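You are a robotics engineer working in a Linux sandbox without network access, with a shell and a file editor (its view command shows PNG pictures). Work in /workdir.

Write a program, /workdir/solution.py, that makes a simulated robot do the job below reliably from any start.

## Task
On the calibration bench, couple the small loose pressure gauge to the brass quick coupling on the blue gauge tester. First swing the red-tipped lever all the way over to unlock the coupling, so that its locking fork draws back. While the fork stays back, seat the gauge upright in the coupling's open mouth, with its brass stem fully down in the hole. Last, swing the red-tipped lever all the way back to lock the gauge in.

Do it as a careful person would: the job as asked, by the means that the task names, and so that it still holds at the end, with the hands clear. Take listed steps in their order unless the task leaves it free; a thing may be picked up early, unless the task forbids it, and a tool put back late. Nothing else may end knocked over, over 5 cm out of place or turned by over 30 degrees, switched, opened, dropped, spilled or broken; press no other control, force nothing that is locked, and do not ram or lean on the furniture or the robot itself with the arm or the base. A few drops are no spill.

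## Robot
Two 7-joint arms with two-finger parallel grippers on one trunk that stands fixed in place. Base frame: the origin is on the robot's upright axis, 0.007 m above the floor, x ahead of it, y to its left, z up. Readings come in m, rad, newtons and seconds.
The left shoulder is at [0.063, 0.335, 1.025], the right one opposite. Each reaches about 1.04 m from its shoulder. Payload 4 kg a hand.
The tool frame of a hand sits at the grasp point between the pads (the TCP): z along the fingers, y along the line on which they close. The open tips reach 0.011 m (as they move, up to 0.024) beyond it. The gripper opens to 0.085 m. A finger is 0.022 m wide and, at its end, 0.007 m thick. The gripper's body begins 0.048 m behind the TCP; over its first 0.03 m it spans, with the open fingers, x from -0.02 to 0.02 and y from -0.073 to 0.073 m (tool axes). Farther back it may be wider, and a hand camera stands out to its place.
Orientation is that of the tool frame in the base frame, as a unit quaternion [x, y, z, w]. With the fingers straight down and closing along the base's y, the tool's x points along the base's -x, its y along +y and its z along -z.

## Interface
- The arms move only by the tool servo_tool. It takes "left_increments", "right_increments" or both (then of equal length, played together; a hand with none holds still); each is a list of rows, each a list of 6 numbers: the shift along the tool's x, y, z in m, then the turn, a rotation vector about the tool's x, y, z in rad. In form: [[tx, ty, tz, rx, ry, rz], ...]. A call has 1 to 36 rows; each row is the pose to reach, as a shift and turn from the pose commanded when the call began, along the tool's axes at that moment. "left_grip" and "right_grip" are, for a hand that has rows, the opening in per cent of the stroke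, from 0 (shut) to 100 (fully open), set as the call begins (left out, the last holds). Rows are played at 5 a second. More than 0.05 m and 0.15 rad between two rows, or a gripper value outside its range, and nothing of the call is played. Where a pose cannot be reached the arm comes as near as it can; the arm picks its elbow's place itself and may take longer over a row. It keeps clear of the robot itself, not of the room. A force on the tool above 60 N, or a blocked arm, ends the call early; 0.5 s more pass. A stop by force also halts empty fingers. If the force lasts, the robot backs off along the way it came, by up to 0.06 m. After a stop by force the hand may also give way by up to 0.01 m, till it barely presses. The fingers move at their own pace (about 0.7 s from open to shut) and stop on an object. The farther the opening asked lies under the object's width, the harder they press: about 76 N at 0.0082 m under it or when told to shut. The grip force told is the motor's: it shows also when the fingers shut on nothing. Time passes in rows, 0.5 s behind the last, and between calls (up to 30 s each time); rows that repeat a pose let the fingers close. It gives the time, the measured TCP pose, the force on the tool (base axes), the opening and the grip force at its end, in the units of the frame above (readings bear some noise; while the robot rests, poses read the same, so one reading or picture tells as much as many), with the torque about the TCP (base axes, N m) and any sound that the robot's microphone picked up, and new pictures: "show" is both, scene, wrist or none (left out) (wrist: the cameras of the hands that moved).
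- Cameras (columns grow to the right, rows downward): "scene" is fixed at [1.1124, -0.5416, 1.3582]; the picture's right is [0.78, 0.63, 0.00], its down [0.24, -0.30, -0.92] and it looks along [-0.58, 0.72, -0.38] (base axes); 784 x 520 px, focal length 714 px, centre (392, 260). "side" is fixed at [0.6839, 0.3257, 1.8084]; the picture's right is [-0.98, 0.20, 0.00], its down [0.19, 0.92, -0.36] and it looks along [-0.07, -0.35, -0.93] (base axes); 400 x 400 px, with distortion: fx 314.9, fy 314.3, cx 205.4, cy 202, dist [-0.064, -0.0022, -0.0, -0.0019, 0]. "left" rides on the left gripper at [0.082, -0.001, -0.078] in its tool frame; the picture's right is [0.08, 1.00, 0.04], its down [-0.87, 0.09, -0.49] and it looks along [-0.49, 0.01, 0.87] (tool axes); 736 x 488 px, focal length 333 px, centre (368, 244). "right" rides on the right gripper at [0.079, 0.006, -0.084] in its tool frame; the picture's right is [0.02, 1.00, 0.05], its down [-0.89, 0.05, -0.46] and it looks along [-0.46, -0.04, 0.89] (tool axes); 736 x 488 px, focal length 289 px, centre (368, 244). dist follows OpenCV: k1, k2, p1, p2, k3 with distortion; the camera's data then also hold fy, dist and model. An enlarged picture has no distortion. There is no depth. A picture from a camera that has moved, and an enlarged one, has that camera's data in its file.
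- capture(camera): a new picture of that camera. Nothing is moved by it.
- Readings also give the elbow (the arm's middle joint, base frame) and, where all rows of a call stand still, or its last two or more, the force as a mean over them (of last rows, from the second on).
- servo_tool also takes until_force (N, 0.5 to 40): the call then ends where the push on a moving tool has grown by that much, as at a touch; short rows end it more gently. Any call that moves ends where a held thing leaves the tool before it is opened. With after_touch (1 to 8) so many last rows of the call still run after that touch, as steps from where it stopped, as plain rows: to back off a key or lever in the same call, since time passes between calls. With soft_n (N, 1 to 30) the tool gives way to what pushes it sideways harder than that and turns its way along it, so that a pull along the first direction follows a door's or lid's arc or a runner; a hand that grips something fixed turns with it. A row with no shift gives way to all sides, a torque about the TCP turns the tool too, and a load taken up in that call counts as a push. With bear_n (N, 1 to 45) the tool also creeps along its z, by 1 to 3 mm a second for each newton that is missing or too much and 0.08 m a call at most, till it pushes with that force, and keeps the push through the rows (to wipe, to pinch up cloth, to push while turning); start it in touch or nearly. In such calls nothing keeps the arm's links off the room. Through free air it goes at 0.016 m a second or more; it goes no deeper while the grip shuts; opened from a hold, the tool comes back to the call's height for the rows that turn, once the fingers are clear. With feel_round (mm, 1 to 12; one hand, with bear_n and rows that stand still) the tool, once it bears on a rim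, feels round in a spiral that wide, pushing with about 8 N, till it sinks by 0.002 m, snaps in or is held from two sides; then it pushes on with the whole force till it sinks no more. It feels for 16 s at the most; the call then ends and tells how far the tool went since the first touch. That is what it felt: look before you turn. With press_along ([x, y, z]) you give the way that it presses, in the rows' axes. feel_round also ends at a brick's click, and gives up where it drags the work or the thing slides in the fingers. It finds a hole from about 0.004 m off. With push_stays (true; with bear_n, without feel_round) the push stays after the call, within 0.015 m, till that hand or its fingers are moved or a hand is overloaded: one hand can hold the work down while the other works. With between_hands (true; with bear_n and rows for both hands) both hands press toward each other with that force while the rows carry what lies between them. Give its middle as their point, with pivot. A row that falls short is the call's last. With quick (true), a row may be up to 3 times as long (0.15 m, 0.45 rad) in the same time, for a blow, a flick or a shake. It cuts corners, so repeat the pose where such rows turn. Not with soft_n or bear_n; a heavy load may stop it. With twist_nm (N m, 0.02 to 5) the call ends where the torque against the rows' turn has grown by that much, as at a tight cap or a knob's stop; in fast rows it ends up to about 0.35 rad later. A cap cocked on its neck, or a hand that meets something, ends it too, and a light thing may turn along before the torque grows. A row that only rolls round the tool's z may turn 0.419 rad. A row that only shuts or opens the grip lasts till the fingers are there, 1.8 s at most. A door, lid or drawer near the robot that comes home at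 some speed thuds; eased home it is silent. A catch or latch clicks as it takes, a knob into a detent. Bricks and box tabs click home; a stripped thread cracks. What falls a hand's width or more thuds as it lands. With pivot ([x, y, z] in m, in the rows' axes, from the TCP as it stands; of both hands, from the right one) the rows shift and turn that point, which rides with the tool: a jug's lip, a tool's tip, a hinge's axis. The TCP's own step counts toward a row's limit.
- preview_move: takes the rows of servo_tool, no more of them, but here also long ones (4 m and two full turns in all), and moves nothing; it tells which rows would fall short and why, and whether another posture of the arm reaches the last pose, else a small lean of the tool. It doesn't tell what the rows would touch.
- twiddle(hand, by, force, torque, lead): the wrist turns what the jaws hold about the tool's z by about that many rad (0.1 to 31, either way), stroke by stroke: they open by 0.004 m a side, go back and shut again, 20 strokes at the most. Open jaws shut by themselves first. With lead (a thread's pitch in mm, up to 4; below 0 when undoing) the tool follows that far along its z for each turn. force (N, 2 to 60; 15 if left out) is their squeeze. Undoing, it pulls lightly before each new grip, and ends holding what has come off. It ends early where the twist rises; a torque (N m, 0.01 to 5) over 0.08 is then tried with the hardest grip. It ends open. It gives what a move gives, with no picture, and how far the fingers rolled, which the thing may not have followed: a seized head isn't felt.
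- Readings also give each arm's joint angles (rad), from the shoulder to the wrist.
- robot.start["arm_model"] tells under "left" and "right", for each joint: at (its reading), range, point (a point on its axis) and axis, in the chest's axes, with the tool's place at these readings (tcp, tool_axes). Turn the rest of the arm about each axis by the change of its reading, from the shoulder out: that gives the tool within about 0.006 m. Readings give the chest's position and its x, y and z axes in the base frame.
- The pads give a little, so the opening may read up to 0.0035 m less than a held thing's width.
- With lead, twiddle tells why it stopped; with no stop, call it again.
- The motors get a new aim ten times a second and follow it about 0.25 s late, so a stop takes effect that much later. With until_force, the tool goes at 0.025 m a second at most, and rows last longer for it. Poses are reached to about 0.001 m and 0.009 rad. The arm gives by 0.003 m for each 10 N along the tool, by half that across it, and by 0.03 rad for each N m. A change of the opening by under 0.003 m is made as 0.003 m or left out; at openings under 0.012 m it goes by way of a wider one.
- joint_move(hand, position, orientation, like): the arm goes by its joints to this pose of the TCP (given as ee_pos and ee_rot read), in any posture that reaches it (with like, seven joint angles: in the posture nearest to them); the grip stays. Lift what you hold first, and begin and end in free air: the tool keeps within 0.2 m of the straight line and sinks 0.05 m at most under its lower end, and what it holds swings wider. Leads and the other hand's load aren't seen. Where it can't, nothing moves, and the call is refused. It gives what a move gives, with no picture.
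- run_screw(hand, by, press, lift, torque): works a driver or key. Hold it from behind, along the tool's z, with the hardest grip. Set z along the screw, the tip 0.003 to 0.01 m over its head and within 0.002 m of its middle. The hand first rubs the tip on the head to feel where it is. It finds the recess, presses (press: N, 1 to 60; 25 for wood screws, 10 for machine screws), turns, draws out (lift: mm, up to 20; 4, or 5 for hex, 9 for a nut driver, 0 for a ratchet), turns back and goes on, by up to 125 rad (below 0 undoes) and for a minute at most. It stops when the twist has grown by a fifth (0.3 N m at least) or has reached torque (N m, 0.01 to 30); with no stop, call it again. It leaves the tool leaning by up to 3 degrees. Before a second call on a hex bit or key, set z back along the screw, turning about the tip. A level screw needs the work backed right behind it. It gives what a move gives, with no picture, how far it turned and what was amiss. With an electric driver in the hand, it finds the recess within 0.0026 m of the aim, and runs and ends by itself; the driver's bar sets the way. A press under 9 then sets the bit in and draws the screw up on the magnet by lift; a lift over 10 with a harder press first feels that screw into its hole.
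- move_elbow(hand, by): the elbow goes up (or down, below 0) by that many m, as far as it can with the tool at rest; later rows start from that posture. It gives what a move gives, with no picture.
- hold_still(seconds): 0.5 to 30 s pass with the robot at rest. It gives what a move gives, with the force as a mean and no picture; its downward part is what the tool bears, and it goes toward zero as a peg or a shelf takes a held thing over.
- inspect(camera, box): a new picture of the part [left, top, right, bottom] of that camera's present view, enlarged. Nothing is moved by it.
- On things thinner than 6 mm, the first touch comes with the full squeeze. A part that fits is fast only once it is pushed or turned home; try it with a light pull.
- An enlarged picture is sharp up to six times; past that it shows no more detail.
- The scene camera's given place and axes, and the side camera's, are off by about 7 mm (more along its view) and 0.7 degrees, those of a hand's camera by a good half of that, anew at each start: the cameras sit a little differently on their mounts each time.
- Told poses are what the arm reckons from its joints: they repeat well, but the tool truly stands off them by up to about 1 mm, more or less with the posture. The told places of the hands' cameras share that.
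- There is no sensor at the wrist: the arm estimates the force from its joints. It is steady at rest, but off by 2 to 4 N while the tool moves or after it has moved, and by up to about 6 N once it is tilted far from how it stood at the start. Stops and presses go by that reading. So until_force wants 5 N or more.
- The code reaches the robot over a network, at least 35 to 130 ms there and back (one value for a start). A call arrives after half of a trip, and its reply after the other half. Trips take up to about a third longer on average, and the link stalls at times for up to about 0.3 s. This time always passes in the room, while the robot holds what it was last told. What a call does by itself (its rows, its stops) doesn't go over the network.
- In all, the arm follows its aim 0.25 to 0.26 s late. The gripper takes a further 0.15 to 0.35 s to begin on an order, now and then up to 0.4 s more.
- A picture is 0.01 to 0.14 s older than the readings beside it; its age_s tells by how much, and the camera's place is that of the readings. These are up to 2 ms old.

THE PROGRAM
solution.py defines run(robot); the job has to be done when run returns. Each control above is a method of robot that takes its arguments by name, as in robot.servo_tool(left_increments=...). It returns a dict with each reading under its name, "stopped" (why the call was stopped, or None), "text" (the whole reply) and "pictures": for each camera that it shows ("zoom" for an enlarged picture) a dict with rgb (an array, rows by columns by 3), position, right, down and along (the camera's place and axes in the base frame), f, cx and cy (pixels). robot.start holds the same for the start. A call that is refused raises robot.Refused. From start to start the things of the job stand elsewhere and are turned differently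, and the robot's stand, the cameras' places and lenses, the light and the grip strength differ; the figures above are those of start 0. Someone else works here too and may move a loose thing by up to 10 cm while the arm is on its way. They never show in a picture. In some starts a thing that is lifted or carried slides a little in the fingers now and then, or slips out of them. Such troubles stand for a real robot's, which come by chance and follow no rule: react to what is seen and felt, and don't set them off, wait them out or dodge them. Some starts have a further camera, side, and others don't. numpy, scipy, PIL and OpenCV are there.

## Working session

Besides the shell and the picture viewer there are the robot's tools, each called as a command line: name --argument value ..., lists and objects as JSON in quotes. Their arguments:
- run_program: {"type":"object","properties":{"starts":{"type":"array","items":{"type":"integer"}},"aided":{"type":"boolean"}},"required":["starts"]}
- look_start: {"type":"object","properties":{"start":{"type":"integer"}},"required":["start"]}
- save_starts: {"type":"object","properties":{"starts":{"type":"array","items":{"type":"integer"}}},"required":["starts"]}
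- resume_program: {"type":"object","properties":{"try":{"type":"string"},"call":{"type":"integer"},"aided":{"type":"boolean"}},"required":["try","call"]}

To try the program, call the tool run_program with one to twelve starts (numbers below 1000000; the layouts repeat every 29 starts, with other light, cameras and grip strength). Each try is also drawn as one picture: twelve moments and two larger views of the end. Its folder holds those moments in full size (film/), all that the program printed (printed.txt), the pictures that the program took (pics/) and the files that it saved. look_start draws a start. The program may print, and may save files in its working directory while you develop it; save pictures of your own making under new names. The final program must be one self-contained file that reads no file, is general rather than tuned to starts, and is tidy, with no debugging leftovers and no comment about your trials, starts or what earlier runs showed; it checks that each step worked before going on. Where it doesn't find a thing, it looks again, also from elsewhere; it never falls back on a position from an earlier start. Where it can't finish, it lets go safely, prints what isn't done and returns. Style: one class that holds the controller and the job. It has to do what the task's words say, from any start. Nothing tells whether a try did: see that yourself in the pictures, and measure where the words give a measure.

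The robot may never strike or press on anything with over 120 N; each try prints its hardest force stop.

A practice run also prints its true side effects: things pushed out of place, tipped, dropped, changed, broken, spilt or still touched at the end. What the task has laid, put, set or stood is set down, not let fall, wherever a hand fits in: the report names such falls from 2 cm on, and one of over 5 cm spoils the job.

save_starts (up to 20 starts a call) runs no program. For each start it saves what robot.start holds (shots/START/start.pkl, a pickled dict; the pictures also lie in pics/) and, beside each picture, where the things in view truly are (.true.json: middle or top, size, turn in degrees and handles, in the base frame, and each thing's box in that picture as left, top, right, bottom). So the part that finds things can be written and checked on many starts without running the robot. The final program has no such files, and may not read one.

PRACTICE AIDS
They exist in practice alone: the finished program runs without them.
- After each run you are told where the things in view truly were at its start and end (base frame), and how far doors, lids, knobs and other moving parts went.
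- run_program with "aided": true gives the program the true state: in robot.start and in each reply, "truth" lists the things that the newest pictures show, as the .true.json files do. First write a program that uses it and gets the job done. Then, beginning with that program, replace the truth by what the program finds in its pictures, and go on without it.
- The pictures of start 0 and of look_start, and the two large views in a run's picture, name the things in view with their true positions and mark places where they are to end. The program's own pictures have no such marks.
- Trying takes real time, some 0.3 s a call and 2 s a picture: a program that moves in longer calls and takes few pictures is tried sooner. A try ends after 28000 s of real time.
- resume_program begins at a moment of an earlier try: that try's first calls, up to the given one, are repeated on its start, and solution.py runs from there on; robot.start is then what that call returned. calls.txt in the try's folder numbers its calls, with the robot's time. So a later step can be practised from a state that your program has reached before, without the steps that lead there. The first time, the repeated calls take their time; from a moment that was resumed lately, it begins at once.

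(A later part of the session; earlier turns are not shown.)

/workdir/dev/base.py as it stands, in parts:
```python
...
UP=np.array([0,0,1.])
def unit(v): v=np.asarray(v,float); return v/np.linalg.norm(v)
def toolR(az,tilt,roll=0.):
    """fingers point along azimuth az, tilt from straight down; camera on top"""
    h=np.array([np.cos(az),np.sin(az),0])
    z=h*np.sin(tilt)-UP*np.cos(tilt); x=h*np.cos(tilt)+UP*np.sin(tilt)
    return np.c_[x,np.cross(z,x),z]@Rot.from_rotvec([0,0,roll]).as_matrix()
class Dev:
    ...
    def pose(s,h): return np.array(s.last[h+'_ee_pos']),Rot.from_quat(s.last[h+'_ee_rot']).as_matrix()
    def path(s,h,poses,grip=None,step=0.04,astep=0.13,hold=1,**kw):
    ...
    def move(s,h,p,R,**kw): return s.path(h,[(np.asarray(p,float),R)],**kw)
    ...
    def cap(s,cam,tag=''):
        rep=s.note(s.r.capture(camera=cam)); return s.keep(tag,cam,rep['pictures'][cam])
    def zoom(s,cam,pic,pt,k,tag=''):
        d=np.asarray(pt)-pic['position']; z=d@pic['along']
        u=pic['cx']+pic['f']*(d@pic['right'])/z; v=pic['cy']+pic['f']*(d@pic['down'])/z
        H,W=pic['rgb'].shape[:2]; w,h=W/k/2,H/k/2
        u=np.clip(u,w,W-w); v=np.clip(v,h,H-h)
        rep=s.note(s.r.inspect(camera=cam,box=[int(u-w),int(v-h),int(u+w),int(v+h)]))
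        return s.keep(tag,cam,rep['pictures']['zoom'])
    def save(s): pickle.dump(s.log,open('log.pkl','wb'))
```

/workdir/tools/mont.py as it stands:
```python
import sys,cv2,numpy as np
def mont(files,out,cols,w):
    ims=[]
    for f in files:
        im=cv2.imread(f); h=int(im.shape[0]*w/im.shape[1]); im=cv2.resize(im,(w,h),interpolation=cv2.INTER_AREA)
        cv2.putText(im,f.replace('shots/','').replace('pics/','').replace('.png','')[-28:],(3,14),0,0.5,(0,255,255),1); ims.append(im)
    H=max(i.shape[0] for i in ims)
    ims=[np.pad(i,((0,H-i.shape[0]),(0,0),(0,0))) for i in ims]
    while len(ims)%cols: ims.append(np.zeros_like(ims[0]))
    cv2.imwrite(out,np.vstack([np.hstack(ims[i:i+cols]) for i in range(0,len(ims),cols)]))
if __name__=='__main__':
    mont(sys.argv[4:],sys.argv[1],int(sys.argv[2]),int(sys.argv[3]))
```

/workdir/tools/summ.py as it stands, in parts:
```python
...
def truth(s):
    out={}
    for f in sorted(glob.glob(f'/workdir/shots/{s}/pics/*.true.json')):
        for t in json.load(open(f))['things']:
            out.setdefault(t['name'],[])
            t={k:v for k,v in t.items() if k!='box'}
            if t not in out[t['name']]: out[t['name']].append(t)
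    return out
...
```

View /workdir/v/m.png

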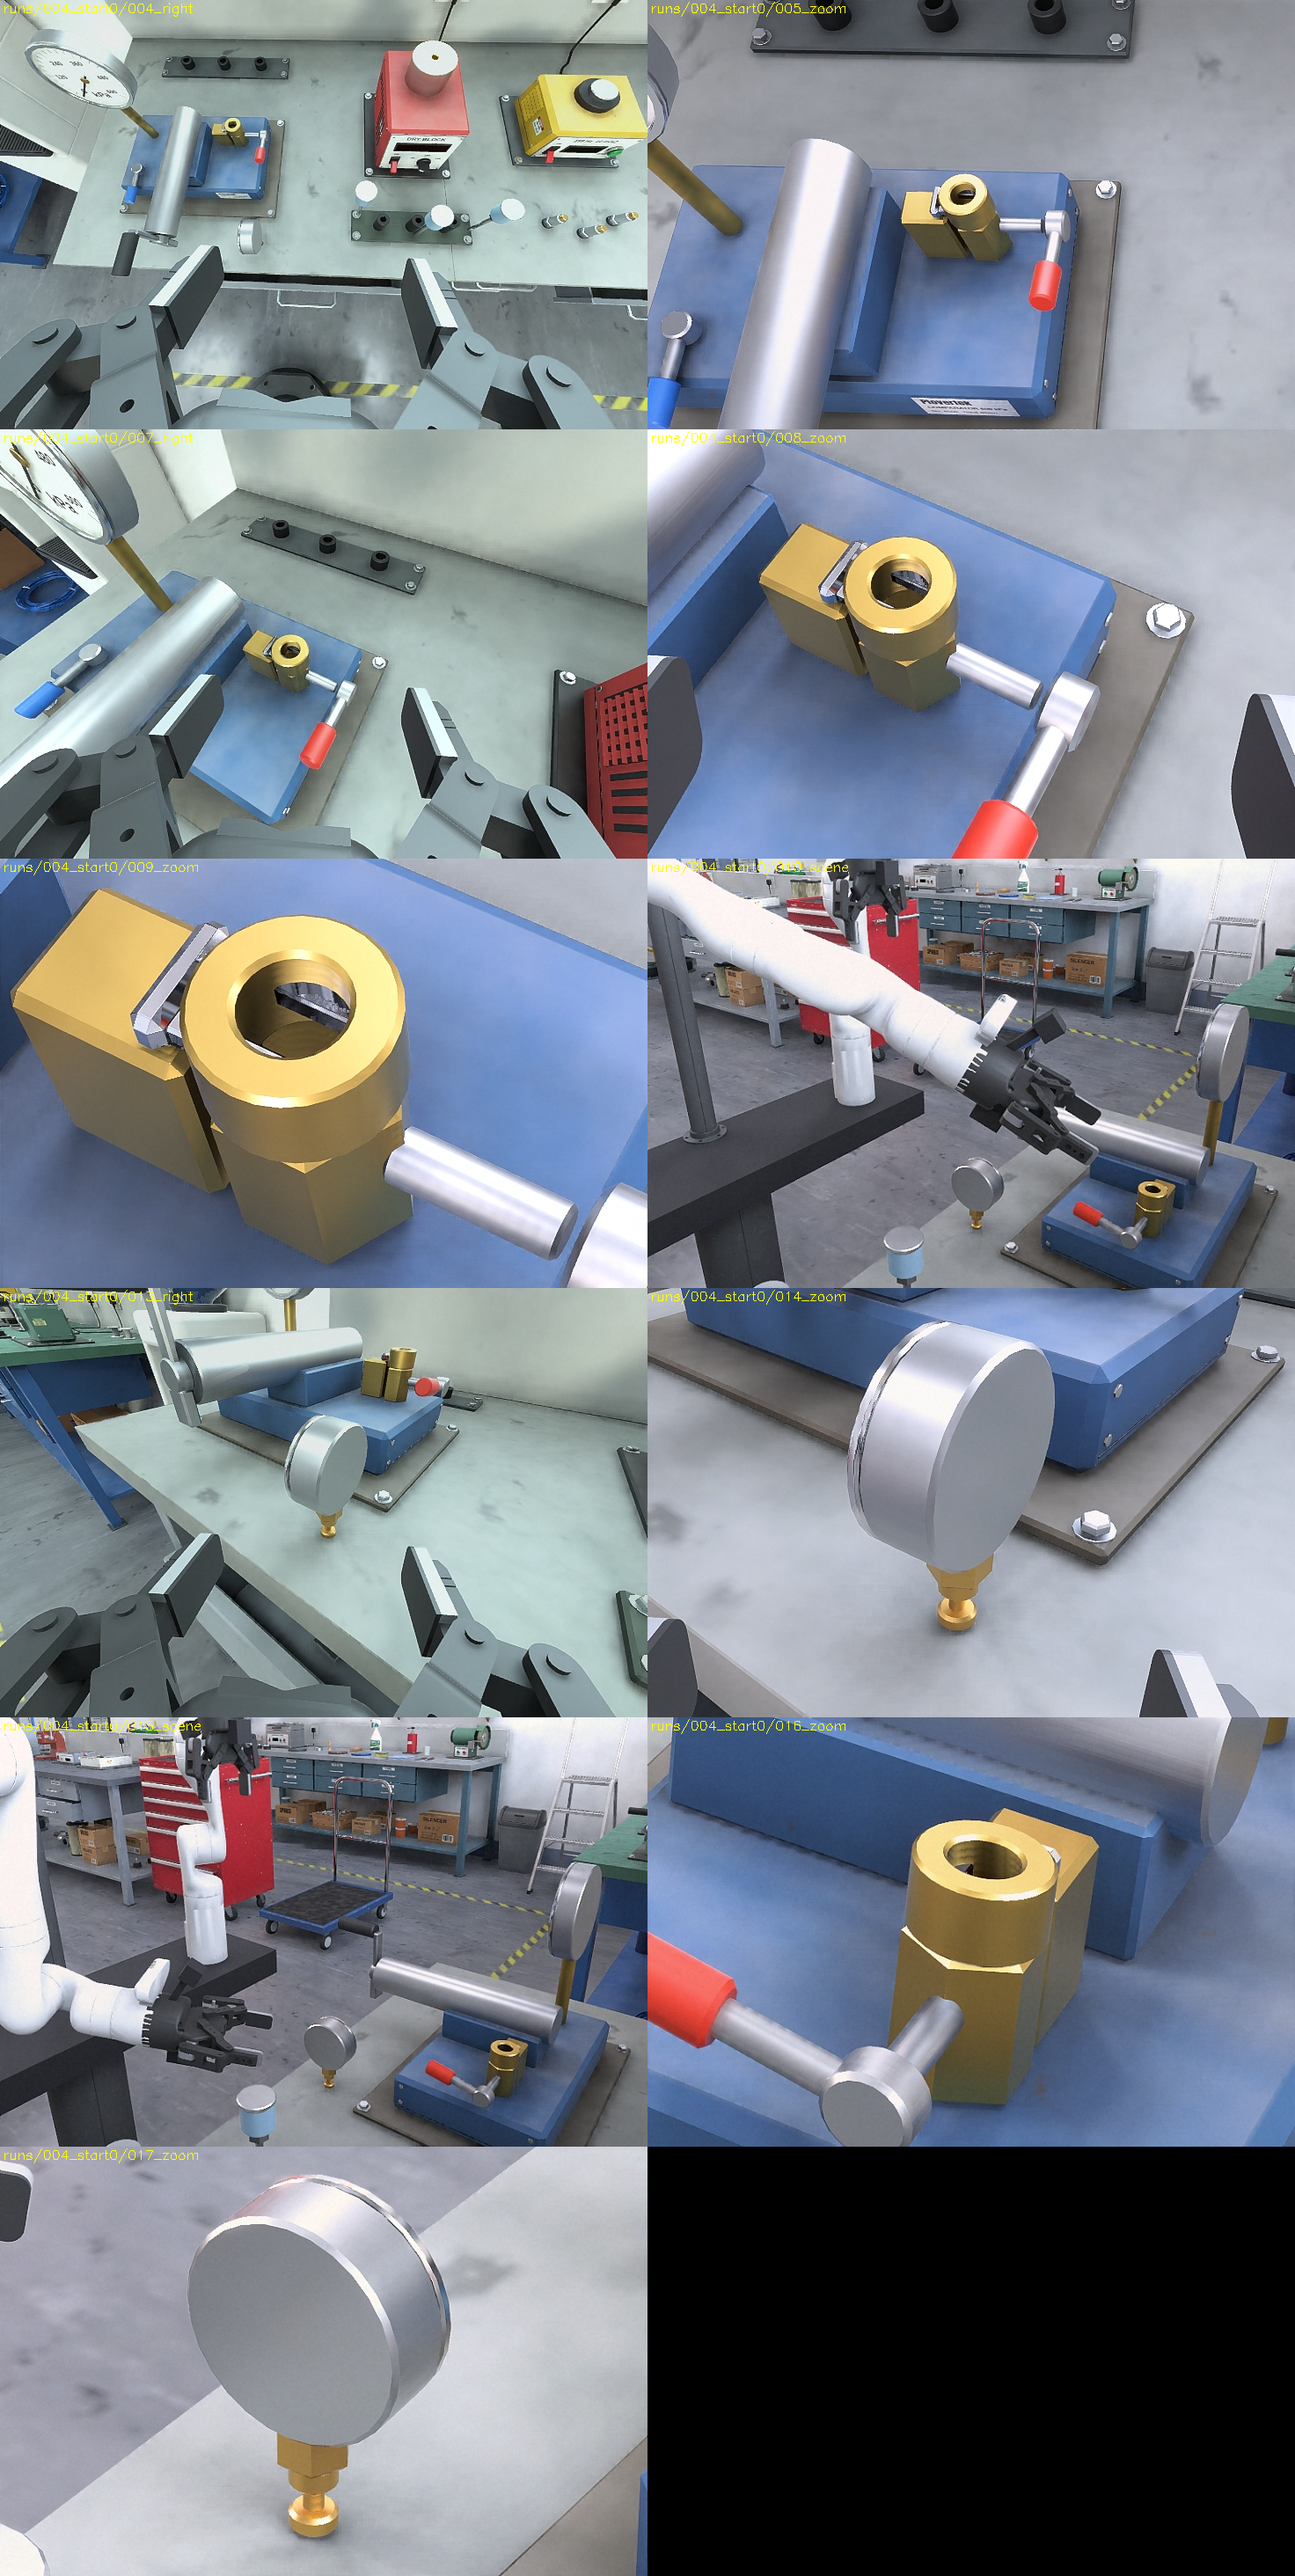

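```bash
cd /workdir && cat > dev/e2.py <<'E'
def run(robot):
    d=Dev(robot); D=np.radians
    P=np.array(d.truth['gauge comparator test port']['top']); g=d.truth['pressure gauge']; G=np.array(g['centre'])
    L=d.truth['gauge comparator port lock']; piv=np.array(L['pivot']); ey=-unit(L['axis']); ex=np.cross(ey,UP); az=np.arctan2(ex[1],ex[0])
    tip=lambda a,r=0.058: piv+r*(np.cos(D(a))*UP-np.sin(D(a))*ex)
    def lever():
        d.cap('scene'); print('   lever',d.truth['gauge comparator port lock']['now'],d.truth['pressure gauge'])
    p,R=d.pose('right')
    d.path('right',[(p+[0.03,0,0.08],toolR(0,0,D(-90))),(np.array([0.6,-0.15,1.28]),toolR(0,D(45)))])
    R=toolR(az,D(60))
    d.move('right',tip(80)-R[:,2]*0.06+UP*0.06,R,grip=45)
    d.move('right',tip(80),R,step=0.01)
    d.cap('right')
    d.move('right',tip(80),R,grip=15,hold=4); print(d.last['text'])
    pic=d.cap('right'); d.zoom('right',pic,tip(80),2)
    for a in [70,60,50,40,30,20,10,4,0,-2,-4]:
        d.move('right',tip(a),R,step=0.004); print(a,d.last['right_torque'],d.last['right_finger_force'],d.last.get('sound')); lever()
    d.move('right',tip(0),R,grip=45,hold=4); lever()
    d.move('right',tip(0)-R[:,2]*0.06+UP*0.06,R,step=0.01); lever()
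    robot.hold_still(seconds=10); lever()
    pic=d.cap('right'); d.zoom('right',pic,P+UP*0.02,3)
    gaz=D(g['yaw']+180); Rg=toolR(gaz,D(60)); C=G+UP*0.017
    d.move('right',C-Rg[:,2]*0.07+UP*0.12,Rg,grip=70)
    d.move('right',C-Rg[:,2]*0.07,Rg)
    pic=d.cap('right'); d.zoom('right',pic,G,2)
    T=C-Rg[:,2]*0.005
    d.move('right',T,Rg,step=0.01)
    pic=d.cap('right'); d.zoom('right',pic,G,1.5)
    d.move('right',T,Rg,grip=0,hold=5); lever()
    pic=d.cap('right'); d.zoom('right',pic,G,1.5)
    d.move('right',T+UP*0.18,Rg)
    off=T-(G-UP*0.051)
    d.move('right',P+off+UP*0.08,Rg)
    d.move('right',P+off+UP*0.03,Rg);lever()
    pic=d.cap('right'); d.zoom('right',pic,P+UP*0.05,1.5)
    d.move('right',P+off-UP*0.005,Rg,step=0.002,until_force=8);print(d.last['text']);lever()
    pic=d.cap('scene'); d.zoom('scene',pic,P+UP*0.03,4)
    p,_=d.pose('right')
    d.move('right',p,Rg,grip=60,hold=5);lever()
    d.move('right',p-Rg[:,2]*0.08,Rg,step=0.01);lever()
    pic=d.cap('right'); d.zoom('right',pic,P+UP*0.05,2)
    pic=d.cap('scene'); d.zoom('scene',pic,P+UP*0.03,4)
    d.move('right',tip(0)-R[:,2]*0.08,R,grip=40)
    d.move('right',tip(0),R,step=0.01)
    d.move('right',tip(0),R,grip=15,hold=4)
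    pic=d.cap('right')
    for a in [10,20,30,40,50,60,70,76,80,82,84]:
        d.move('right',tip(a),R,step=0.004); print(a,d.last['right_torque'],d.last['right_finger_force'],d.last.get('sound')); lever()
    d.move('right',tip(80),R,grip=45,hold=4); lever()
    d.move('right',tip(80)-R[:,2]*0.06+UP*0.03,R,step=0.01); lever()
    pic=d.cap('right'); d.zoom('right',pic,P+UP*0.05,2)
    pic=d.cap('scene'); d.zoom('scene',pic,P+UP*0.03,4)
    d.save()
E
cat dev/base.py dev/e2.py > solution.py
```

```text
(no output)
```

run_program --starts '[0]' --aided true

```text
start 0: the program ran to its end; ended at 101 s after 101 calls; force stops 4, the hardest at 63 N; side effects: none; picture: runs/005_start0/film.png
truly, at the start (base frame, m): gauge comparator port lock middle [0.878, -0.002, 0.934], turned to 80.0 degrees (shut 0.0, open 80.0); pressure gauge middle [0.693, -0.002, 0.894], turned -176.0 degrees; gauge comparator test port top [0.909, 0.055, 0.943], turned -89.0 degrees; gauge comparator screw pump middle [0.652, 0.148, 0.985], turned to -0.0 degrees (shut 0.0, open 3600.0); temperature probe middle [0.769, -0.213, 0.921], turned -43.0 degrees; temperature probe middle [0.732, -0.338, 0.921], turned -110.0 degrees
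truly, at the end (base frame, m): gauge comparator port lock middle [0.878, -0.002, 0.934], turned to 80.0 degrees (shut 0.0, open 80.0); pressure gauge middle [0.692, 0.062, 0.855], turned -106.0 degrees; gauge comparator test port top [0.909, 0.055, 0.943], turned -89.0 degrees; gauge comparator locking fork middle [0.909, 0.067, 0.953], slid to 0.018 (shut 0.0, open 0.018); gauge comparator screw pump middle [0.652, 0.148, 0.985], turned to -0.0 degrees (shut 0.0, open 3600.0); temperature probe middle [0.769, -0.213, 0.921], turned -43.0 degrees; gauge comparator vent valve middle [0.787, 0.262, 0.911], turned to 0.0 degrees (shut 0.0, open 90.0); calibration bench gauges drawer middle [0.757, -0.099, 0.711], slid to 0.06 (shut 0.0, open 0.326); dry block calibrator power switch middle [0.87, -0.285, 0.892], turned to -0.0 degrees (shut 0.0, open 56.0); fifty millimetre gauge block middle [0.691, -0.024, 0.681], turned -92.0 degrees; temperature probe middle [0.732, -0.338, 0.921], turned -110.0 degrees; one hundred gram test weight middle [0.703, -0.138, 0.69], turned -148.0 degrees; dry block calibrator heat knob middle [0.876, -0.348, 0.895], turned to 0.0 degrees (shut 0.0, open 120.0); calibration bench sensors drawer middle [0.817, -0.098, 0.578], slid to 0.0 (shut 0.0, open 0.326)
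truly, parts that move: gauge comparator port lock turns from 0 (shut) to 80 (open) degrees: 80 at the start, -0 to 80 on the way, 80 at the end; gauge comparator screw pump turns from 0 (shut) to 3600 (open) degrees: -0 at the start, -0 to -0 on the way, -0 at the end; gauge comparator locking fork slides from 0 (shut) to 18 (open) mm: 18 at the start, 0 to 18 on the way, 18 at the end; gauge comparator vent valve turns from 0 (shut) to 90 (open) degrees: 0 at the start, 0 to 0 on the way, 0 at the end; dry block calibrator power switch turns from 0 (shut) to 56 (open) degrees: -0 at the start, -0 to -0 on the way, -0 at the end; calibration bench gauges drawer slides from 0 (shut) to 326 (open) mm: 60 at the start, 60 to 60 on the way, 60 at the end; dry block calibrator heat knob turns from 0 (shut) to 120 (open) degrees: 0 at the start, 0 to 0 on the way, 0 at the end; calibration bench sensors drawer slides from 0 (shut) to 326 (open) mm: 0 at the start, 0 to 0 on the way, 0 at the end
essure gauge', 'centre': [0.692, 0.062, 0.855], 'size': [0.068, 0.024, 0.102], 'yaw': -106.0, 'tilt': 90, 'foot_top_z': [0.843, 0.867]}
STOP stopped in row 3 (right hand): the force on the tool passed its limit at 62 N (the readings are from after the stop); the commanded pose is now the measured one
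right at [ 0.8627 -0.0027  0.9528] err [ 0.009  -0.      0.0108] 0.0226 q [ 0.73  1.    0.44  1.14  1.01  0.22 -1.55] F [3.6, 1.5, 3.2] open 0.0176 t 91.5
76 [-0.03, 0.6, -0.08] 32.9 None
   lever 79.9 {'name': 'pressure gauge', 'centre': [0.692, 0.062, 0.855], 'size': [0.068, 0.024, 0.102], 'yaw': -106.0, 'tilt': 90, 'foot_top_z': [0.843, 0.867]}
right at [ 0.8625 -0.0026  0.9527] err [0.0096 0.0001 0.0146] 0.0314 q [ 0.76  1.    0.48  1.15  1.02  0.2  -1.58] F [23.1, 5.1, 10.0] open 0.0176 t 93.3
80 [0.01, 0.19, 0.04] 32.9 None
   lever 80.0 {'name': 'pressure gauge', 'centre': [0.692, 0.062, 0.855], 'size': [0.068, 0.024, 0.102], 'yaw': -106.0, 'tilt': 90, 'foot_top_z': [0.843, 0.867]}
right at [ 0.8626 -0.0026  0.9528] err [0.01   0.0001 0.0167] 0.031 q [ 0.76  1.    0.48  1.15  1.01  0.21 -1.58] F [40.7, 8.1, 21.0] open 0.0176 t 95.2
82 [-0.13, -0.41, -0.2] 34.6 None
   lever 80.0 {'name': 'pressure gauge', 'centre': [0.692, 0.062, 0.855], 'size': [0.068, 0.024, 0.102], 'yaw': -106.0, 'tilt': 90, 'foot_top_z': [0.843, 0.867]}
STOP stopped in row 5 (right hand): the force on the tool passed its limit at 63 N (the readings are from after the stop); the commanded pose is now the measured one
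right at [ 0.8624 -0.0027  0.9528] err [0.0101 0.     0.0187] 0.0389 q [ 0.78  1.01  0.52  1.16  1.    0.18 -1.6 ] F [1.8, 2.1, 2.7] open 0.0176 t 96.8
84 [-0.22, 0.43, -0.59] 34.5 None
   lever 80.0 {'name': 'pressure gauge', 'centre': [0.692, 0.062, 0.855], 'size': [0.068, 0.024, 0.102], 'yaw': -106.0, 'tilt': 90, 'foot_top_z': [0.843, 0.867]}
right at [ 0.8522 -0.0032  0.9386] err [-0.0007 -0.0005  0.0005] 0.0057 q [ 0.75  1.    0.45  1.17  0.99  0.21 -1.55] F [-2.3, 1.0, 2.8] open 0.0382 t 98.4
   lever 80.0 {'name': 'pressure gauge', 'centre': [0.692, 0.062, 0.855], 'size': [0.068, 0.024, 0.102], 'yaw': -106.0, 'tilt': 90, 'foot_top_z': [0.843, 0.867]}
right at [ 0.8003 -0.0037  0.998 ] err [-0.0007  0.0006 -0.0001] 0.0045 q [ 0.85  0.83  0.49  1.34  1.    0.24 -1.54] F [-1.0, 1.6, 0.9] open 0.0382 t 100.8
   lever 80.0 {'name': 'pressure gauge', 'centre': [0.692, 0.062, 0.855], 'size': [0.068, 0.024, 0.102], 'yaw': -106.0, 'tilt': 90, 'foot_top_z': [0.843, 0.867]}
```

```bash
cd /workdir && sed "s/{'name': 'pressure gauge', //; s/'size': \[0.068, 0.024, 0.102\], //; s/, 'foot_top_z.*//" runs/005_start0/printed.txt | grep -v '^left_\|^chest' | cut -c1-190 | head -112
```

```text
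right at [ 0.5996 -0.1499  1.2804] err [-0.0004  0.0001  0.0004] 0.0024 q [ 0.46  0.14 -0.07  1.24  0.42  1.08 -0.59] F [-2.6, 2.6, 1.6] open 0.0853 t 6.7
right at [ 0.8011 -0.0036  1.0277] err [ 0.0001  0.0007 -0.0004] 0.0022 q [ 0.78  0.78  0.36  1.3   1.    0.33 -1.45] F [-1.5, 2.2, 0.6] open 0.0389 t 9.3
right at [ 0.8543 -0.0028  0.9383] err [ 0.0014 -0.0001  0.0002] 0.0022 q [ 0.75  1.    0.45  1.16  1.    0.21 -1.56] F [-2.0, 0.2, 2.1] open 0.0389 t 12.3
right at [ 0.8523 -0.003   0.9384] err [-0.0006 -0.0003  0.0003] 0.001 q [ 0.76  1.    0.46  1.17  1.    0.21 -1.56] F [0.2, 1.5, 2.1] open 0.018 t 14.4
t: 14.4
right_ee_pos: [0.8523, -0.003, 0.9384]
right_ee_rot: [0.866, 0.013, 0.5, -0.007]
right_ft_force: [0.2, 1.5, 2.1]
right_mean force: [-0.84, 0.89, 1.72]
right_torque: [-0.08, -0.07, -0.87]
right_opening: 0.018
right_finger_force: 37.2
right_joint angles: [0.757, 1.004, 0.461, 1.173, 0.998, 0.209, -1.56]
right_elbow: [0.3233, -0.0887, 1.2491]
right joints allow a turn about the tool's z of: [3.316, -4.712]
right at [ 0.8527 -0.0031  0.9395] err [-0.0028 -0.0005 -0.0083] 0.0208 q [ 0.72  0.99  0.38  1.15  0.98  0.26 -1.48] F [-6.6, 1.8, -6.5] open 0.018 t 15.9
70 [-0.33, 0.29, -0.88] 37.3 None
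   lever 78.7 'centre': [0.693, -0.002, 0.894], 'yaw': -176.0, 'tilt': 0
right at [ 0.8528 -0.0031  0.94  ] err [-0.007  -0.0006 -0.017 ] 0.0196 q [ 0.72  0.99  0.39  1.15  0.98  0.26 -1.48] F [-17.1, -2.5, -7.0] open 0.018 t 17.7
60 [0.14, 0.45, -0.3] 37.1 None
   lever 78.0 'centre': [0.693, -0.002, 0.894], 'yaw': -176.0, 'tilt': 0
right at [ 0.8695 -0.0026  0.9646] err [ 0.0039 -0.0003 -0.0007] 0.0121 q [ 0.66  0.98  0.3   1.07  0.95  0.31 -1.38] F [-9.1, -1.4, -7.7] open 0.018 t 20.2
50 [-0.13, 0.53, -0.08] 37.2 None
   lever 33.6 'centre': [0.693, -0.002, 0.894], 'yaw': -176.0, 'tilt': 0
STOP stopped in row 4 (right hand): the arm was blocked (hand on something outside); the commanded pose is now the measured one
right at [ 0.8711 -0.0025  0.9656] err [-0.0016 -0.0004 -0.0068] 0.0134 q [ 0.64  0.98  0.27  1.05  0.93  0.33 -1.34] F [-1.3, 2.0, -3.7] open 0.018 t 22.1
40 [-0.3, 0.32, -0.6] 37.2 None
   lever 31.3 'centre': [0.693, -0.002, 0.894], 'yaw': -176.0, 'tilt': 0
right at [ 0.8756 -0.0026  0.9686] err [-0.0054 -0.0007 -0.0096] 0.0242 q [ 0.61  0.99  0.21  1.01  0.91  0.37 -1.27] F [-10.5, -1.0, -6.4] open 0.018 t 23.9
30 [-0.07, 0.62, -0.29] 37.6 None
   lever 24.4 'centre': [0.693, -0.002, 0.894], 'yaw': -176.0, 'tilt': 0
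right at [ 0.8893 -0.0017  0.9719] err [-0.0009 -0.0001 -0.0106] 0.012 q [ 0.6   1.02  0.2   0.94  0.89  0.39 -1.25] F [-11.4, 0.4, -6.2] open 0.018 t 26.0
20 [-0.44, 0.47, -0.44] 37.6 None
   lever 5.6 'centre': [0.693, -0.002, 0.894], 'yaw': -176.0, 'tilt': 0
STOP stopped in row 6 (right hand): the arm was blocked (hand on something outside); the commanded pose is now the measured one
right at [ 0.8936 -0.0019  0.9723] err [-0.0063 -0.0006 -0.0128] 0.0115 q [ 0.59  1.02  0.19  0.92  0.88  0.4  -1.22] F [-3.2, 2.2, -2.8] open 0.018 t 28.3
10 [-0.45, 0.18, -0.05] 37.3 None
   lever 0.0 'centre': [0.693, -0.002, 0.894], 'yaw': -176.0, 'tilt': 0
right at [ 0.8937 -0.0018  0.9726] err [-0.0123 -0.0007 -0.0133] 0.0266 q [ 0.57  1.03  0.15  0.9   0.86  0.43 -1.18] F [-36.5, -6.9, -3.1] open 0.018 t 30.1
4 [-0.57, 0.38, -0.76] 37.9 None
   lever -0.0 'centre': [0.693, -0.002, 0.894], 'yaw': -176.0, 'tilt': 0
STOP stopped in row 6 (right hand): the force on the tool passed its limit at 60 N (the readings are from after the stop); the commanded pose is now the measured one
right at [ 0.8941 -0.0016  0.9726] err [-0.0159 -0.0006 -0.0134] 0.0352 q [ 0.57  1.03  0.15  0.88  0.85  0.45 -1.17] F [-8.7, 1.3, -0.3] open 0.0176 t 31.9
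0 [-0.56, 0.12, -0.83] 36.9 None
   lever -0.0 'centre': [0.693, -0.002, 0.894], 'yaw': -176.0, 'tilt': 0
right at [ 0.8944 -0.0017  0.9727] err [-0.0176 -0.0008 -0.0133] 0.0353 q [ 0.56  1.03  0.14  0.87  0.84  0.45 -1.15] F [-53.1, -10.4, -2.7] open 0.018 t 33.9
-2 [-0.41, 0.24, -0.62] 37.3 None
   lever -0.0 'centre': [0.693, -0.002, 0.894], 'yaw': -176.0, 'tilt': 0
STOP stopped in row 3 (right hand): the force on the tool passed its limit at 62 N (the readings are from after the stop); the commanded pose is now the measured one
right at [ 0.8948 -0.0017  0.9727] err [-0.0192 -0.0008 -0.0132] 0.0404 q [ 0.56  1.03  0.14  0.87  0.83  0.46 -1.14] F [-8.0, -0.9, 0.0] open 0.018 t 35.0
-4 [-0.03, 0.37, -0.21] 37.7 None
   lever -0.0 'centre': [0.693, -0.002, 0.894], 'yaw': -176.0, 'tilt': 0
right at [ 9.113e-01 -4.000e-04  9.850e-01] err [ 0.0013  0.0006 -0.001 ] 0.0057 q [ 0.55  1.05  0.14  0.83  0.84  0.43 -1.13] F [-0.4, 1.8, 2.0] open 0.0382 t 36.7
   lever -0.0 'centre': [0.693, -0.002, 0.894], 'yaw': -176.0, 'tilt': 0
right at [ 0.8576 -0.0027  1.0757] err [-0.0005 -0.0001 -0.0003] 0.0045 q [ 0.59  0.84  0.12  0.98  0.82  0.51 -1.09] F [-1.0, 1.4, 1.2] open 0.0382 t 39.7
   lever -0.0 'centre': [0.693, -0.002, 0.894], 'yaw': -176.0, 'tilt': 0
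   lever -0.0 'centre': [0.693, -0.002, 0.894], 'yaw': -176.0, 'tilt': 0
right at [ 0.6321 -0.0066  1.0657] err [-0.0004 -0.0004 -0.0003] 0.0063 q [ 1.22  0.48  0.64  1.78  1.28  0.33 -1.82] F [-1.0, 0.3, 0.5] open 0.0601 t 52.5
right at [ 0.634  -0.0062  0.9467] err [0.0015 0.     0.0007] 0.0031 q [ 1.55  1.12  1.38  1.92  1.05 -0.36 -2.1 ] F [-1.5, -0.2, 1.1] open 0.0601 t 54.8
right at [ 0.6885 -0.002   0.9133] err [-0.0002  0.0003 -0.0002] 0.0046 q [ 1.41  1.22  1.34  1.78  0.98 -0.4  -2.11] F [-3.0, 1.8, 0.9] open 0.0601 t 57.1
right at [ 0.6884 -0.002   0.9137] err [-0.0003  0.0003  0.0002] 0.0046 q [ 1.41  1.22  1.34  1.78  0.98 -0.4  -2.11] F [-2.7, 1.4, 1.0] open 0.0241 t 59.0
   lever -0.0 'centre': [0.693, -0.002, 0.894], 'yaw': -175.0, 'tilt': 0
STOP stopped in row 3 (right hand): the held thing left the tool; the commanded pose is now the measured one
right at [ 0.6896 -0.0045  0.9988] err [ 0.0009 -0.0022 -0.0947] 0.0044 q [ 1.3   0.81  1.01  1.72  1.39 -0.04 -2.15] F [-0.9, 1.8, 1.3] open 0.0 t 60.9
right at [0.9048 0.0549 1.093 ] err [ 0.0001  0.0002 -0.0005] 0.001 q [ 0.55  1.08 -0.11  0.41  0.75  0.78 -0.78] F [0.2, 1.6, 1.6] open 0.0 t 63.6
right at [0.9043 0.0554 1.0445] err [-0.0004  0.0007  0.001 ] 0.0047 q [ 0.56  1.08 -0.03  0.57  0.8   0.65 -0.92] F [-1.1, 1.2, 2.4] open 0.0 t 64.7
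   lever -0.0 'centre': [0.692, 0.062, 0.855], 'yaw': -106.0, 'tilt': 90
right at [0.9047 0.0537 1.0074] err [ 0.     -0.001  -0.0011] 0.0058 q [ 0.56  1.09  0.02  0.66  0.83  0.56 -1.01] F [-1.2, 2.2, 2.6] open 0.0 t 69.5
t: 69.5
right_ee_pos: [0.9047, 0.0537, 1.0074]
right_ee_rot: [0.865, 0.033, 0.5, -0.018]
right_ft_force: [-1.2, 2.2, 2.6]
right_torque: [-0.22, 0.44, -0.25]
right_opening: 0.0
right_finger_force: 53.9
right_joint angles: [0.565, 1.091, 0.021, 0.66, 0.826, 0.564, -1.012]
right_elbow: [0.378, -0.1339, 1.2191]
right joints allow a turn about the tool's z of: [2.618, -4.189]
stops so far: 4, the hardest at 62 N
   lever -0.0 'centre': [0.692, 0.062, 0.855], 'yaw': -106.0, 'tilt': 90
right at [0.9047 0.0535 1.008 ] err [ 0.     -0.0002  0.0006] 0.0077 q [ 0.56  1.09  0.01  0.65  0.82  0.58 -1.01] F [-0.7, 2.7, 2.3] open 0.0515 t 71.5
   lever -0.0 'centre': [0.692, 0.062, 0.855], 'yaw': -106.0, 'tilt': 90
right at [0.8357 0.0486 1.0472] err [ 0.0001 -0.0003 -0.0002] 0.003 q [ 0.66  0.87  0.12  1.    0.92  0.5  -1.22] F [-1.4, 0.9, -0.1] open 0.0515 t 73.9
   lever -0.0 'centre': [0.692, 0.062, 0.855], 'yaw': -106.0, 'tilt': 90
right at [ 0.8405 -0.0027  1.026 ] err [-0.0002  0.0004  0.    ] 0.0067 q [ 0.66  0.84  0.22  1.14  0.97  0.38 -1.33] F [-0.5, 1.2, -0.6] open 0.0346 t 75.4
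right at [ 0.9106 -0.0016  0.9856] err [ 0.0006 -0.0006 -0.0004] 0.0067 q [ 0.53  1.05  0.08  0.82  0.88  0.46 -1.14] F [-0.7, 1.3, 1.4] open 0.0346 t 78.0
right at [ 0.9095 -0.0015  0.9863] err [-0.0005 -0.0005  0.0003] 0.0036 q [ 0.54  1.05  0.1   0.83  0.89  0.46 -1.16] F [-0.8, -1.3, 2.3] open 0.0176 t 79.5
right at [ 0.9064 -0.0014  0.986 ] err [ 0.0065 -0.0001  0.0009] 0.0212 q [ 0.57  1.04  0.16  0.87  0.92  0.41 -1.24] F [12.7, 0.6, 1.0] open 0.0176 t 81.0
10 [0.05, -0.33, -0.29] 33.2 None
   lever 3.2 'centre': [0.692, 0.062, 0.855], 'yaw': -106.0, 'tilt': 90
right at [ 0.8884 -0.002   0.9816] err [-0.0018 -0.0004 -0.0009] 0.0046 q [ 0.58  1.    0.17  0.96  0.92  0.4  -1.25] F [9.3, 1.8, 2.4] open 0.0176 t 82.8
20 [-0.26, 0.0, -0.63] 32.8 None
   lever 25.6 'centre': [0.692, 0.062, 0.855], 'yaw': -106.0, 'tilt': 90
right at [ 0.8807 -0.0019  0.9771] err [-0.0003 -0.     -0.0011] 0.0045 q [ 0.61  0.99  0.21  1.    0.93  0.37 -1.3 ] F [6.9, 0.7, 2.4] open 0.0176 t 84.3
30 [-0.21, 0.0, -0.3] 34.5 None
   lever 36.8 'centre': [0.692, 0.062, 0.855], 'yaw': -106.0, 'tilt': 90
right at [ 0.8749 -0.0022  0.9721] err [ 0.0022 -0.0001 -0.0003] 0.002 q [ 0.63  0.98  0.24  1.04  0.97  0.35 -1.36] F [12.0, 2.5, 2.5] open 0.0176 t 85.7
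40 [-0.19, 0.03, -0.34] 33.4 None
   lever 47.3 'centre': [0.692, 0.062, 0.855], 'yaw': -106.0, 'tilt': 90
right at [ 0.8697 -0.0026  0.9661] err [ 0.0041 -0.0003  0.0008] 0.0124 q [ 0.68  0.98  0.33  1.08  1.    0.3  -1.45] F [22.1, 5.2, 1.9] open 0.0176 t 87.1
50 [-0.1, -0.39, -0.25] 33.7 None
   lever 57.7 'centre': [0.692, 0.062, 0.855], 'yaw': -106.0, 'tilt': 90
right at [ 0.865  -0.0027  0.9569] err [ 0.0052 -0.0002 -0.0001] 0.01 q [ 0.7   0.99  0.37  1.12  1.01  0.26 -1.5 ] F [35.5, 9.3, 2.2] open 0.0176 t 88.8
60 [-0.24, -0.2, -0.56] 33.8 None
   lever 73.5 'centre': [0.692, 0.062, 0.855], 'yaw': -106.0, 'tilt': 90
right at [ 0.863  -0.0027  0.9528] err [ 0.0075 -0.0001  0.005 ] 0.0124 q [ 0.72  0.99  0.4   1.14  1.02  0.24 -1.52] F [53.6, 11.4, 3.5] open 0.0176 t 90.4
70 [0.02, -0.22, -0.24] 32.6 None
   lever 80.0 'centre': [0.692, 0.062, 0.855], 'yaw': -106.0, 'tilt': 90
STOP stopped in row 3 (right hand): the force on the tool passed its limit at 62 N (the readings are from after the stop); the commanded pose is now the measured one
right at [ 0.8627 -0.0027  0.9528] err [ 0.009  -0.      0.0108] 0.0226 q [ 0.73  1.    0.44  1.14  1.01  0.22 -1.55] F [3.6, 1.5, 3.2] open 0.0176 t 91.5
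76 [-0.03, 0.6, -0.08] 32.9 None
   lever 79.9 'centre': [0.692, 0.062, 0.855], 'yaw': -106.0, 'tilt': 90
```

View /workdir/runs/005_start0/film.png

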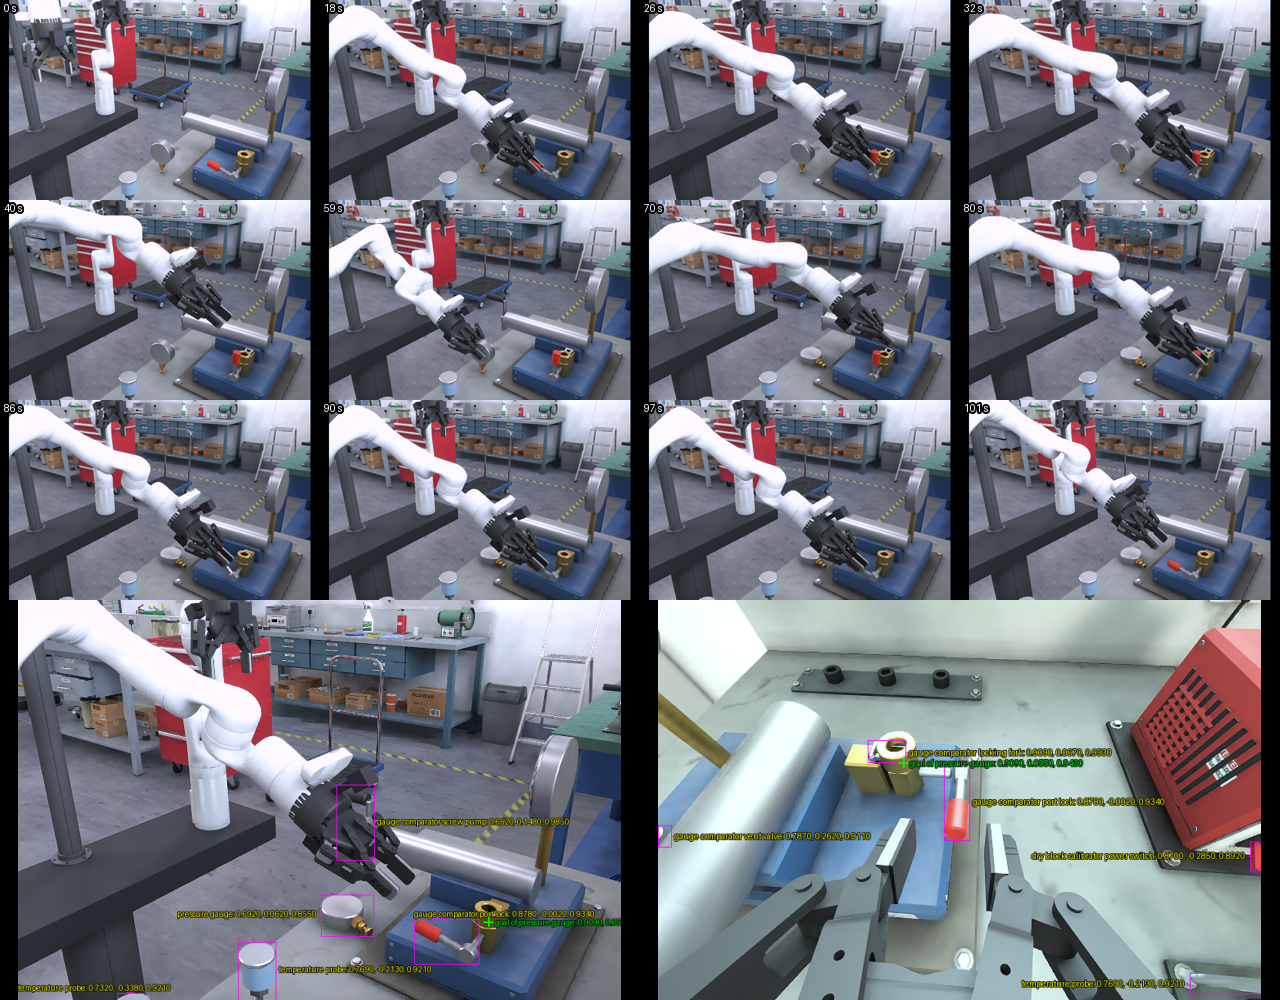

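```bash
cd /workdir && ls runs/005_start0/pics/*.png | grep -v scene | tr '\n' ' '; sed -n 36,52p runs/005_start0/calls.txt; python3 tools/mont.py v/m.png 2 736 runs/005_start0/pics/0{08_right,42_right,43_zoom,46_zoom,49_right,50_zoom}.png
```

```text
runs/005_start0/pics/000_left.png runs/005_start0/pics/000_right.png runs/005_start0/pics/000_side.png runs/005_start0/pics/007_right.png runs/005_start0/pics/009_right.png runs/005_start0/pics/010_zoom.png runs/005_start0/pics/040_right.png runs/005_start0/pics/041_zoom.png runs/005_start0/pics/044_right.png runs/005_start0/pics/045_zoom.png runs/005_start0/pics/048_right.png runs/005_start0/pics/049_zoom.png runs/005_start0/pics/052_right.png runs/005_start0/pics/053_zoom.png runs/005_start0/pics/059_right.png runs/005_start0/pics/060_zoom.png runs/005_start0/pics/064_zoom.png runs/005_start0/pics/069_right.png runs/005_start0/pics/070_zoom.png runs/005_start0/pics/072_zoom.png runs/005_start0/pics/077_right.png runs/005_start0/pics/104_right.png runs/005_start0/pics/105_zoom.png runs/005_start0/pics/107_zoom.png 36 50.4 s capture
37 50.5 s capture
38 50.5 s inspect
39 52.5 s servo_tool
40 54.8 s servo_tool
41 54.9 s capture
42 54.9 s inspect
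43 57.1 s servo_tool
44 57.1 s capture
45 57.2 s inspect
46 59.0 s servo_tool
47 59.1 s capture
48 59.3 s capture
49 59.4 s inspect
50 60.9 s servo_tool
51 63.6 s servo_tool
52 64.7 s servo_tool[ WARN:0@0.008] global loadsave.cpp:275 findDecoder imread_('runs/005_start0/pics/008_right.png'): can't open/read file: check file path/integrity
Traceback (most recent call last):
  File "/workdir/tools/mont.py", line 12, in <module>
    mont(sys.argv[4:],sys.argv[1],int(sys.argv[2]),int(sys.argv[3]))
    ~~~~^^^^^^^^^^^^^^^^^^^^^^^^^^^^^^^^^^^^^^^^^^^^^^^^^^^^^^^^^^^^
  File "/workdir/tools/mont.py", line 5, in mont
    im=cv2.imread(f); h=int(im.shape[0]*w/im.shape[1]); im=cv2.resize(im,(w,h),interpolation=cv2.INTER_AREA)
                            ^^^^^^^^
AttributeError: 'NoneType' object has no attribute 'shape'
```

```bash
cd /workdir && python3 tools/mont.py v/m.png 2 736 runs/005_start0/pics/0{10_zoom,41_zoom,45_zoom,48_right,52_right,53_zoom}.png
```

```text
(no output)
```

View /workdir/v/m.png

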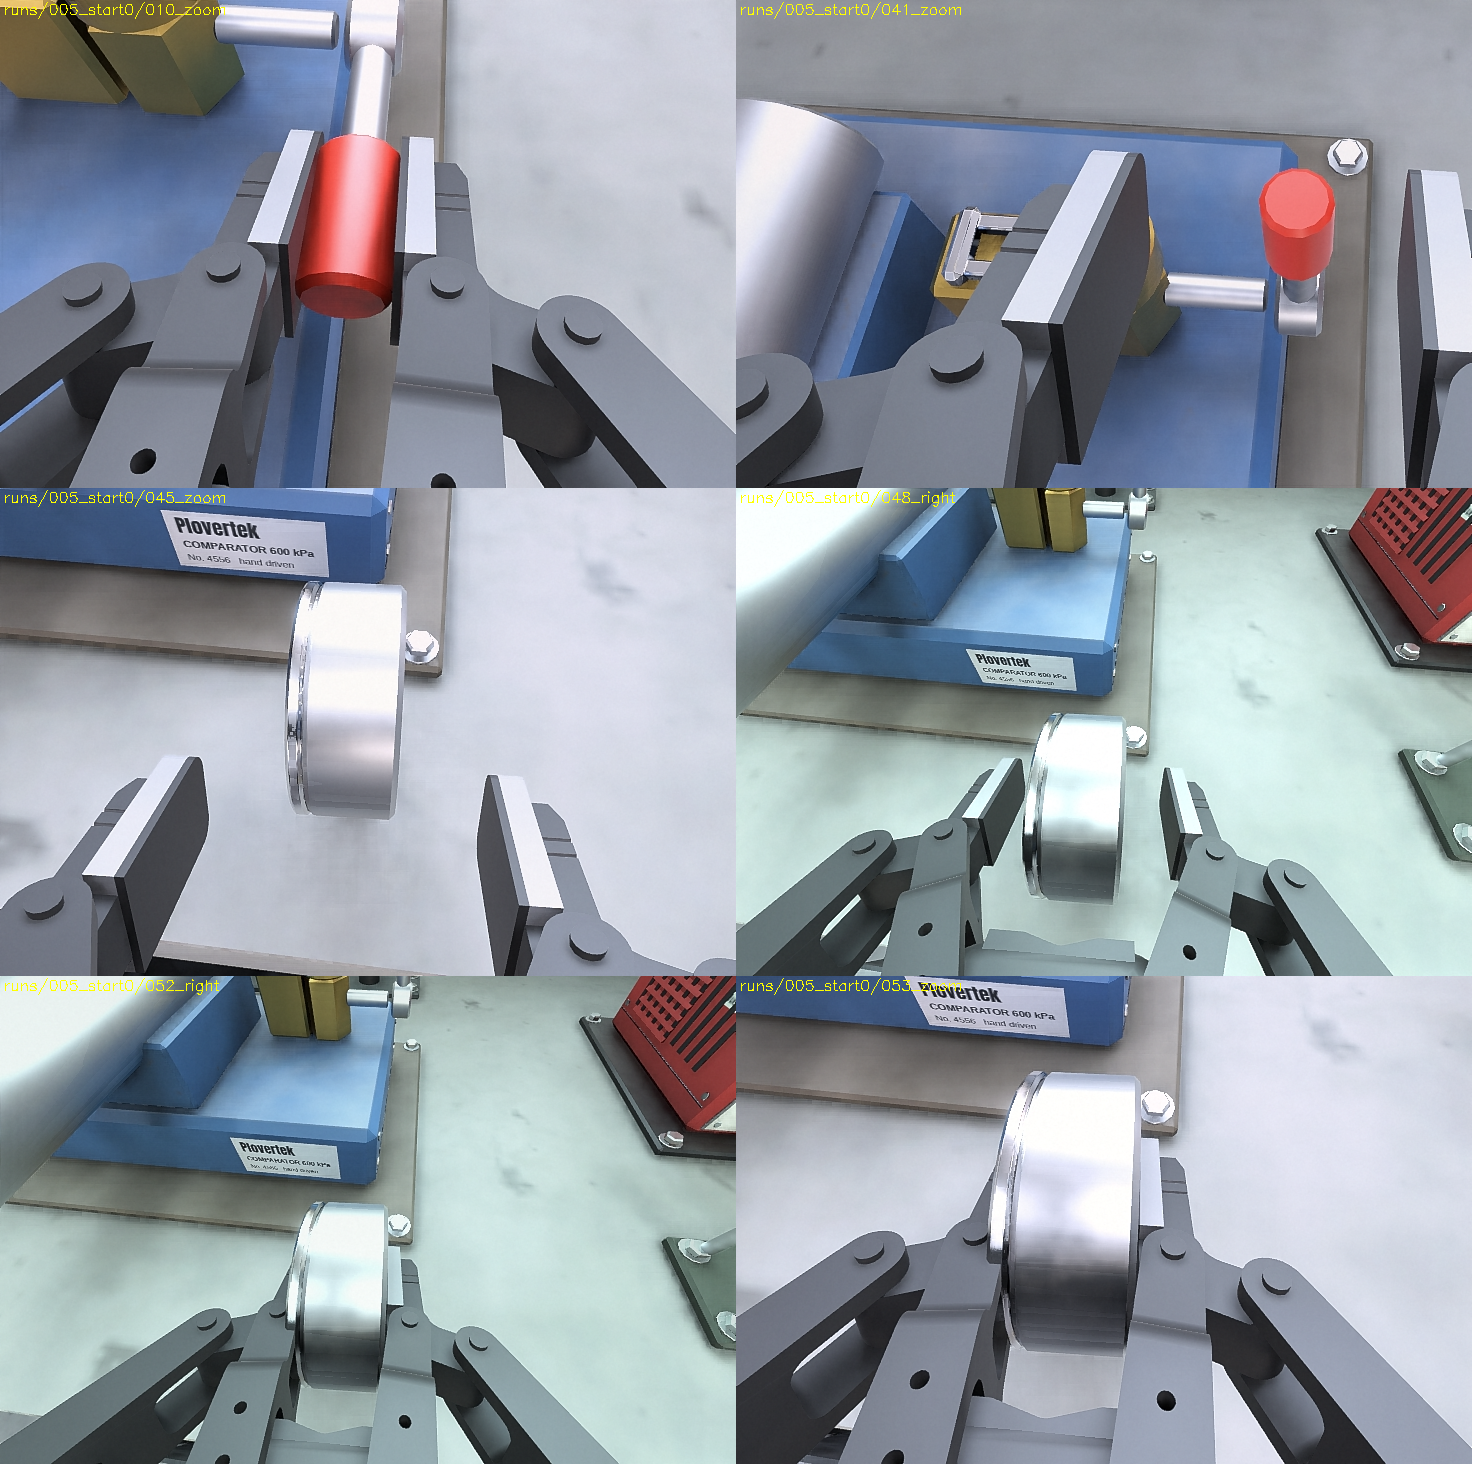

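```bash
cd /workdir && cat > dev/e3.py <<'E'
def run(robot):
    import io,contextlib
    d=Dev(robot); D=np.radians
    mv=d.path
    def quiet(*a,**k):
        b=io.StringIO()
        with contextlib.redirect_stdout(b): r=mv(*a,**k)
        if r['stopped']: print('STOP',r['stopped'][:90],r['t'],r.get('sound'))
        return r
    d.path=quiet
    P=np.array(d.truth['gauge comparator test port']['top']); g=d.truth['pressure gauge']; G=np.array(g['centre'])
    def st(tag):
        d.cap('right'); g=d.truth['pressure gauge']; print(tag,(np.array(g['centre'])-d.pose('right')[0]).round(4),g['yaw'],g['tilt'],d.last['right_opening'],d.last['right_finger_force'],d.last['right_ft_force'])
    p,R=d.pose('right')
    d.path('right',[(p+[0.03,0,0.08],toolR(0,0,D(-90))),(np.array([0.6,-0.15,1.28]),toolR(0,D(45)))])
    pic=d.cap('right'); d.zoom('right',pic,P,1); d.zoom('right',pic,P,3)
    gaz=D(g['yaw']+180); Rg=toolR(gaz,D(60)); C=G+UP*0.017
    d.move('right',C-Rg[:,2]*0.07+UP*0.12,Rg,grip=70)
    d.cap('right');g=d.truth['pressure gauge']; print('moved',np.array(g['centre'])-G); G=np.array(g['centre']);C=G+UP*0.017
    d.move('right',C-Rg[:,2]*0.07,Rg)
    d.cap('right');g=d.truth['pressure gauge']; print('moved',np.array(g['centre'])-G); G=np.array(g['centre']);C=G+UP*0.017
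    T=C-Rg[:,2]*0.005
    d.move('right',T,Rg,step=0.01)
    d.move('right',T,Rg,grip=0,hold=5); st('shut')
    d.move('right',T+UP*0.18,Rg); st('lift')
    off=T-(G-UP*0.051)
    d.move('right',P+off+UP*0.08,Rg)
    d.move('right',P+off+UP*0.03,Rg);st('over')
    d.move('right',P+off-UP*0.005,Rg,step=0.002,until_force=8);st('in')
    p,_=d.pose('right')
    d.move('right',p,Rg,grip=60,hold=5);st('open')
    d.move('right',p-Rg[:,2]*0.08,Rg,step=0.01);st('back');print(d.truth['pressure gauge'])
    pic=d.cap('scene'); d.zoom('scene',pic,P+UP*0.03,4)
    d.save()
E
cat dev/base.py dev/e3.py > solution.py
```

```text
(no output)
```

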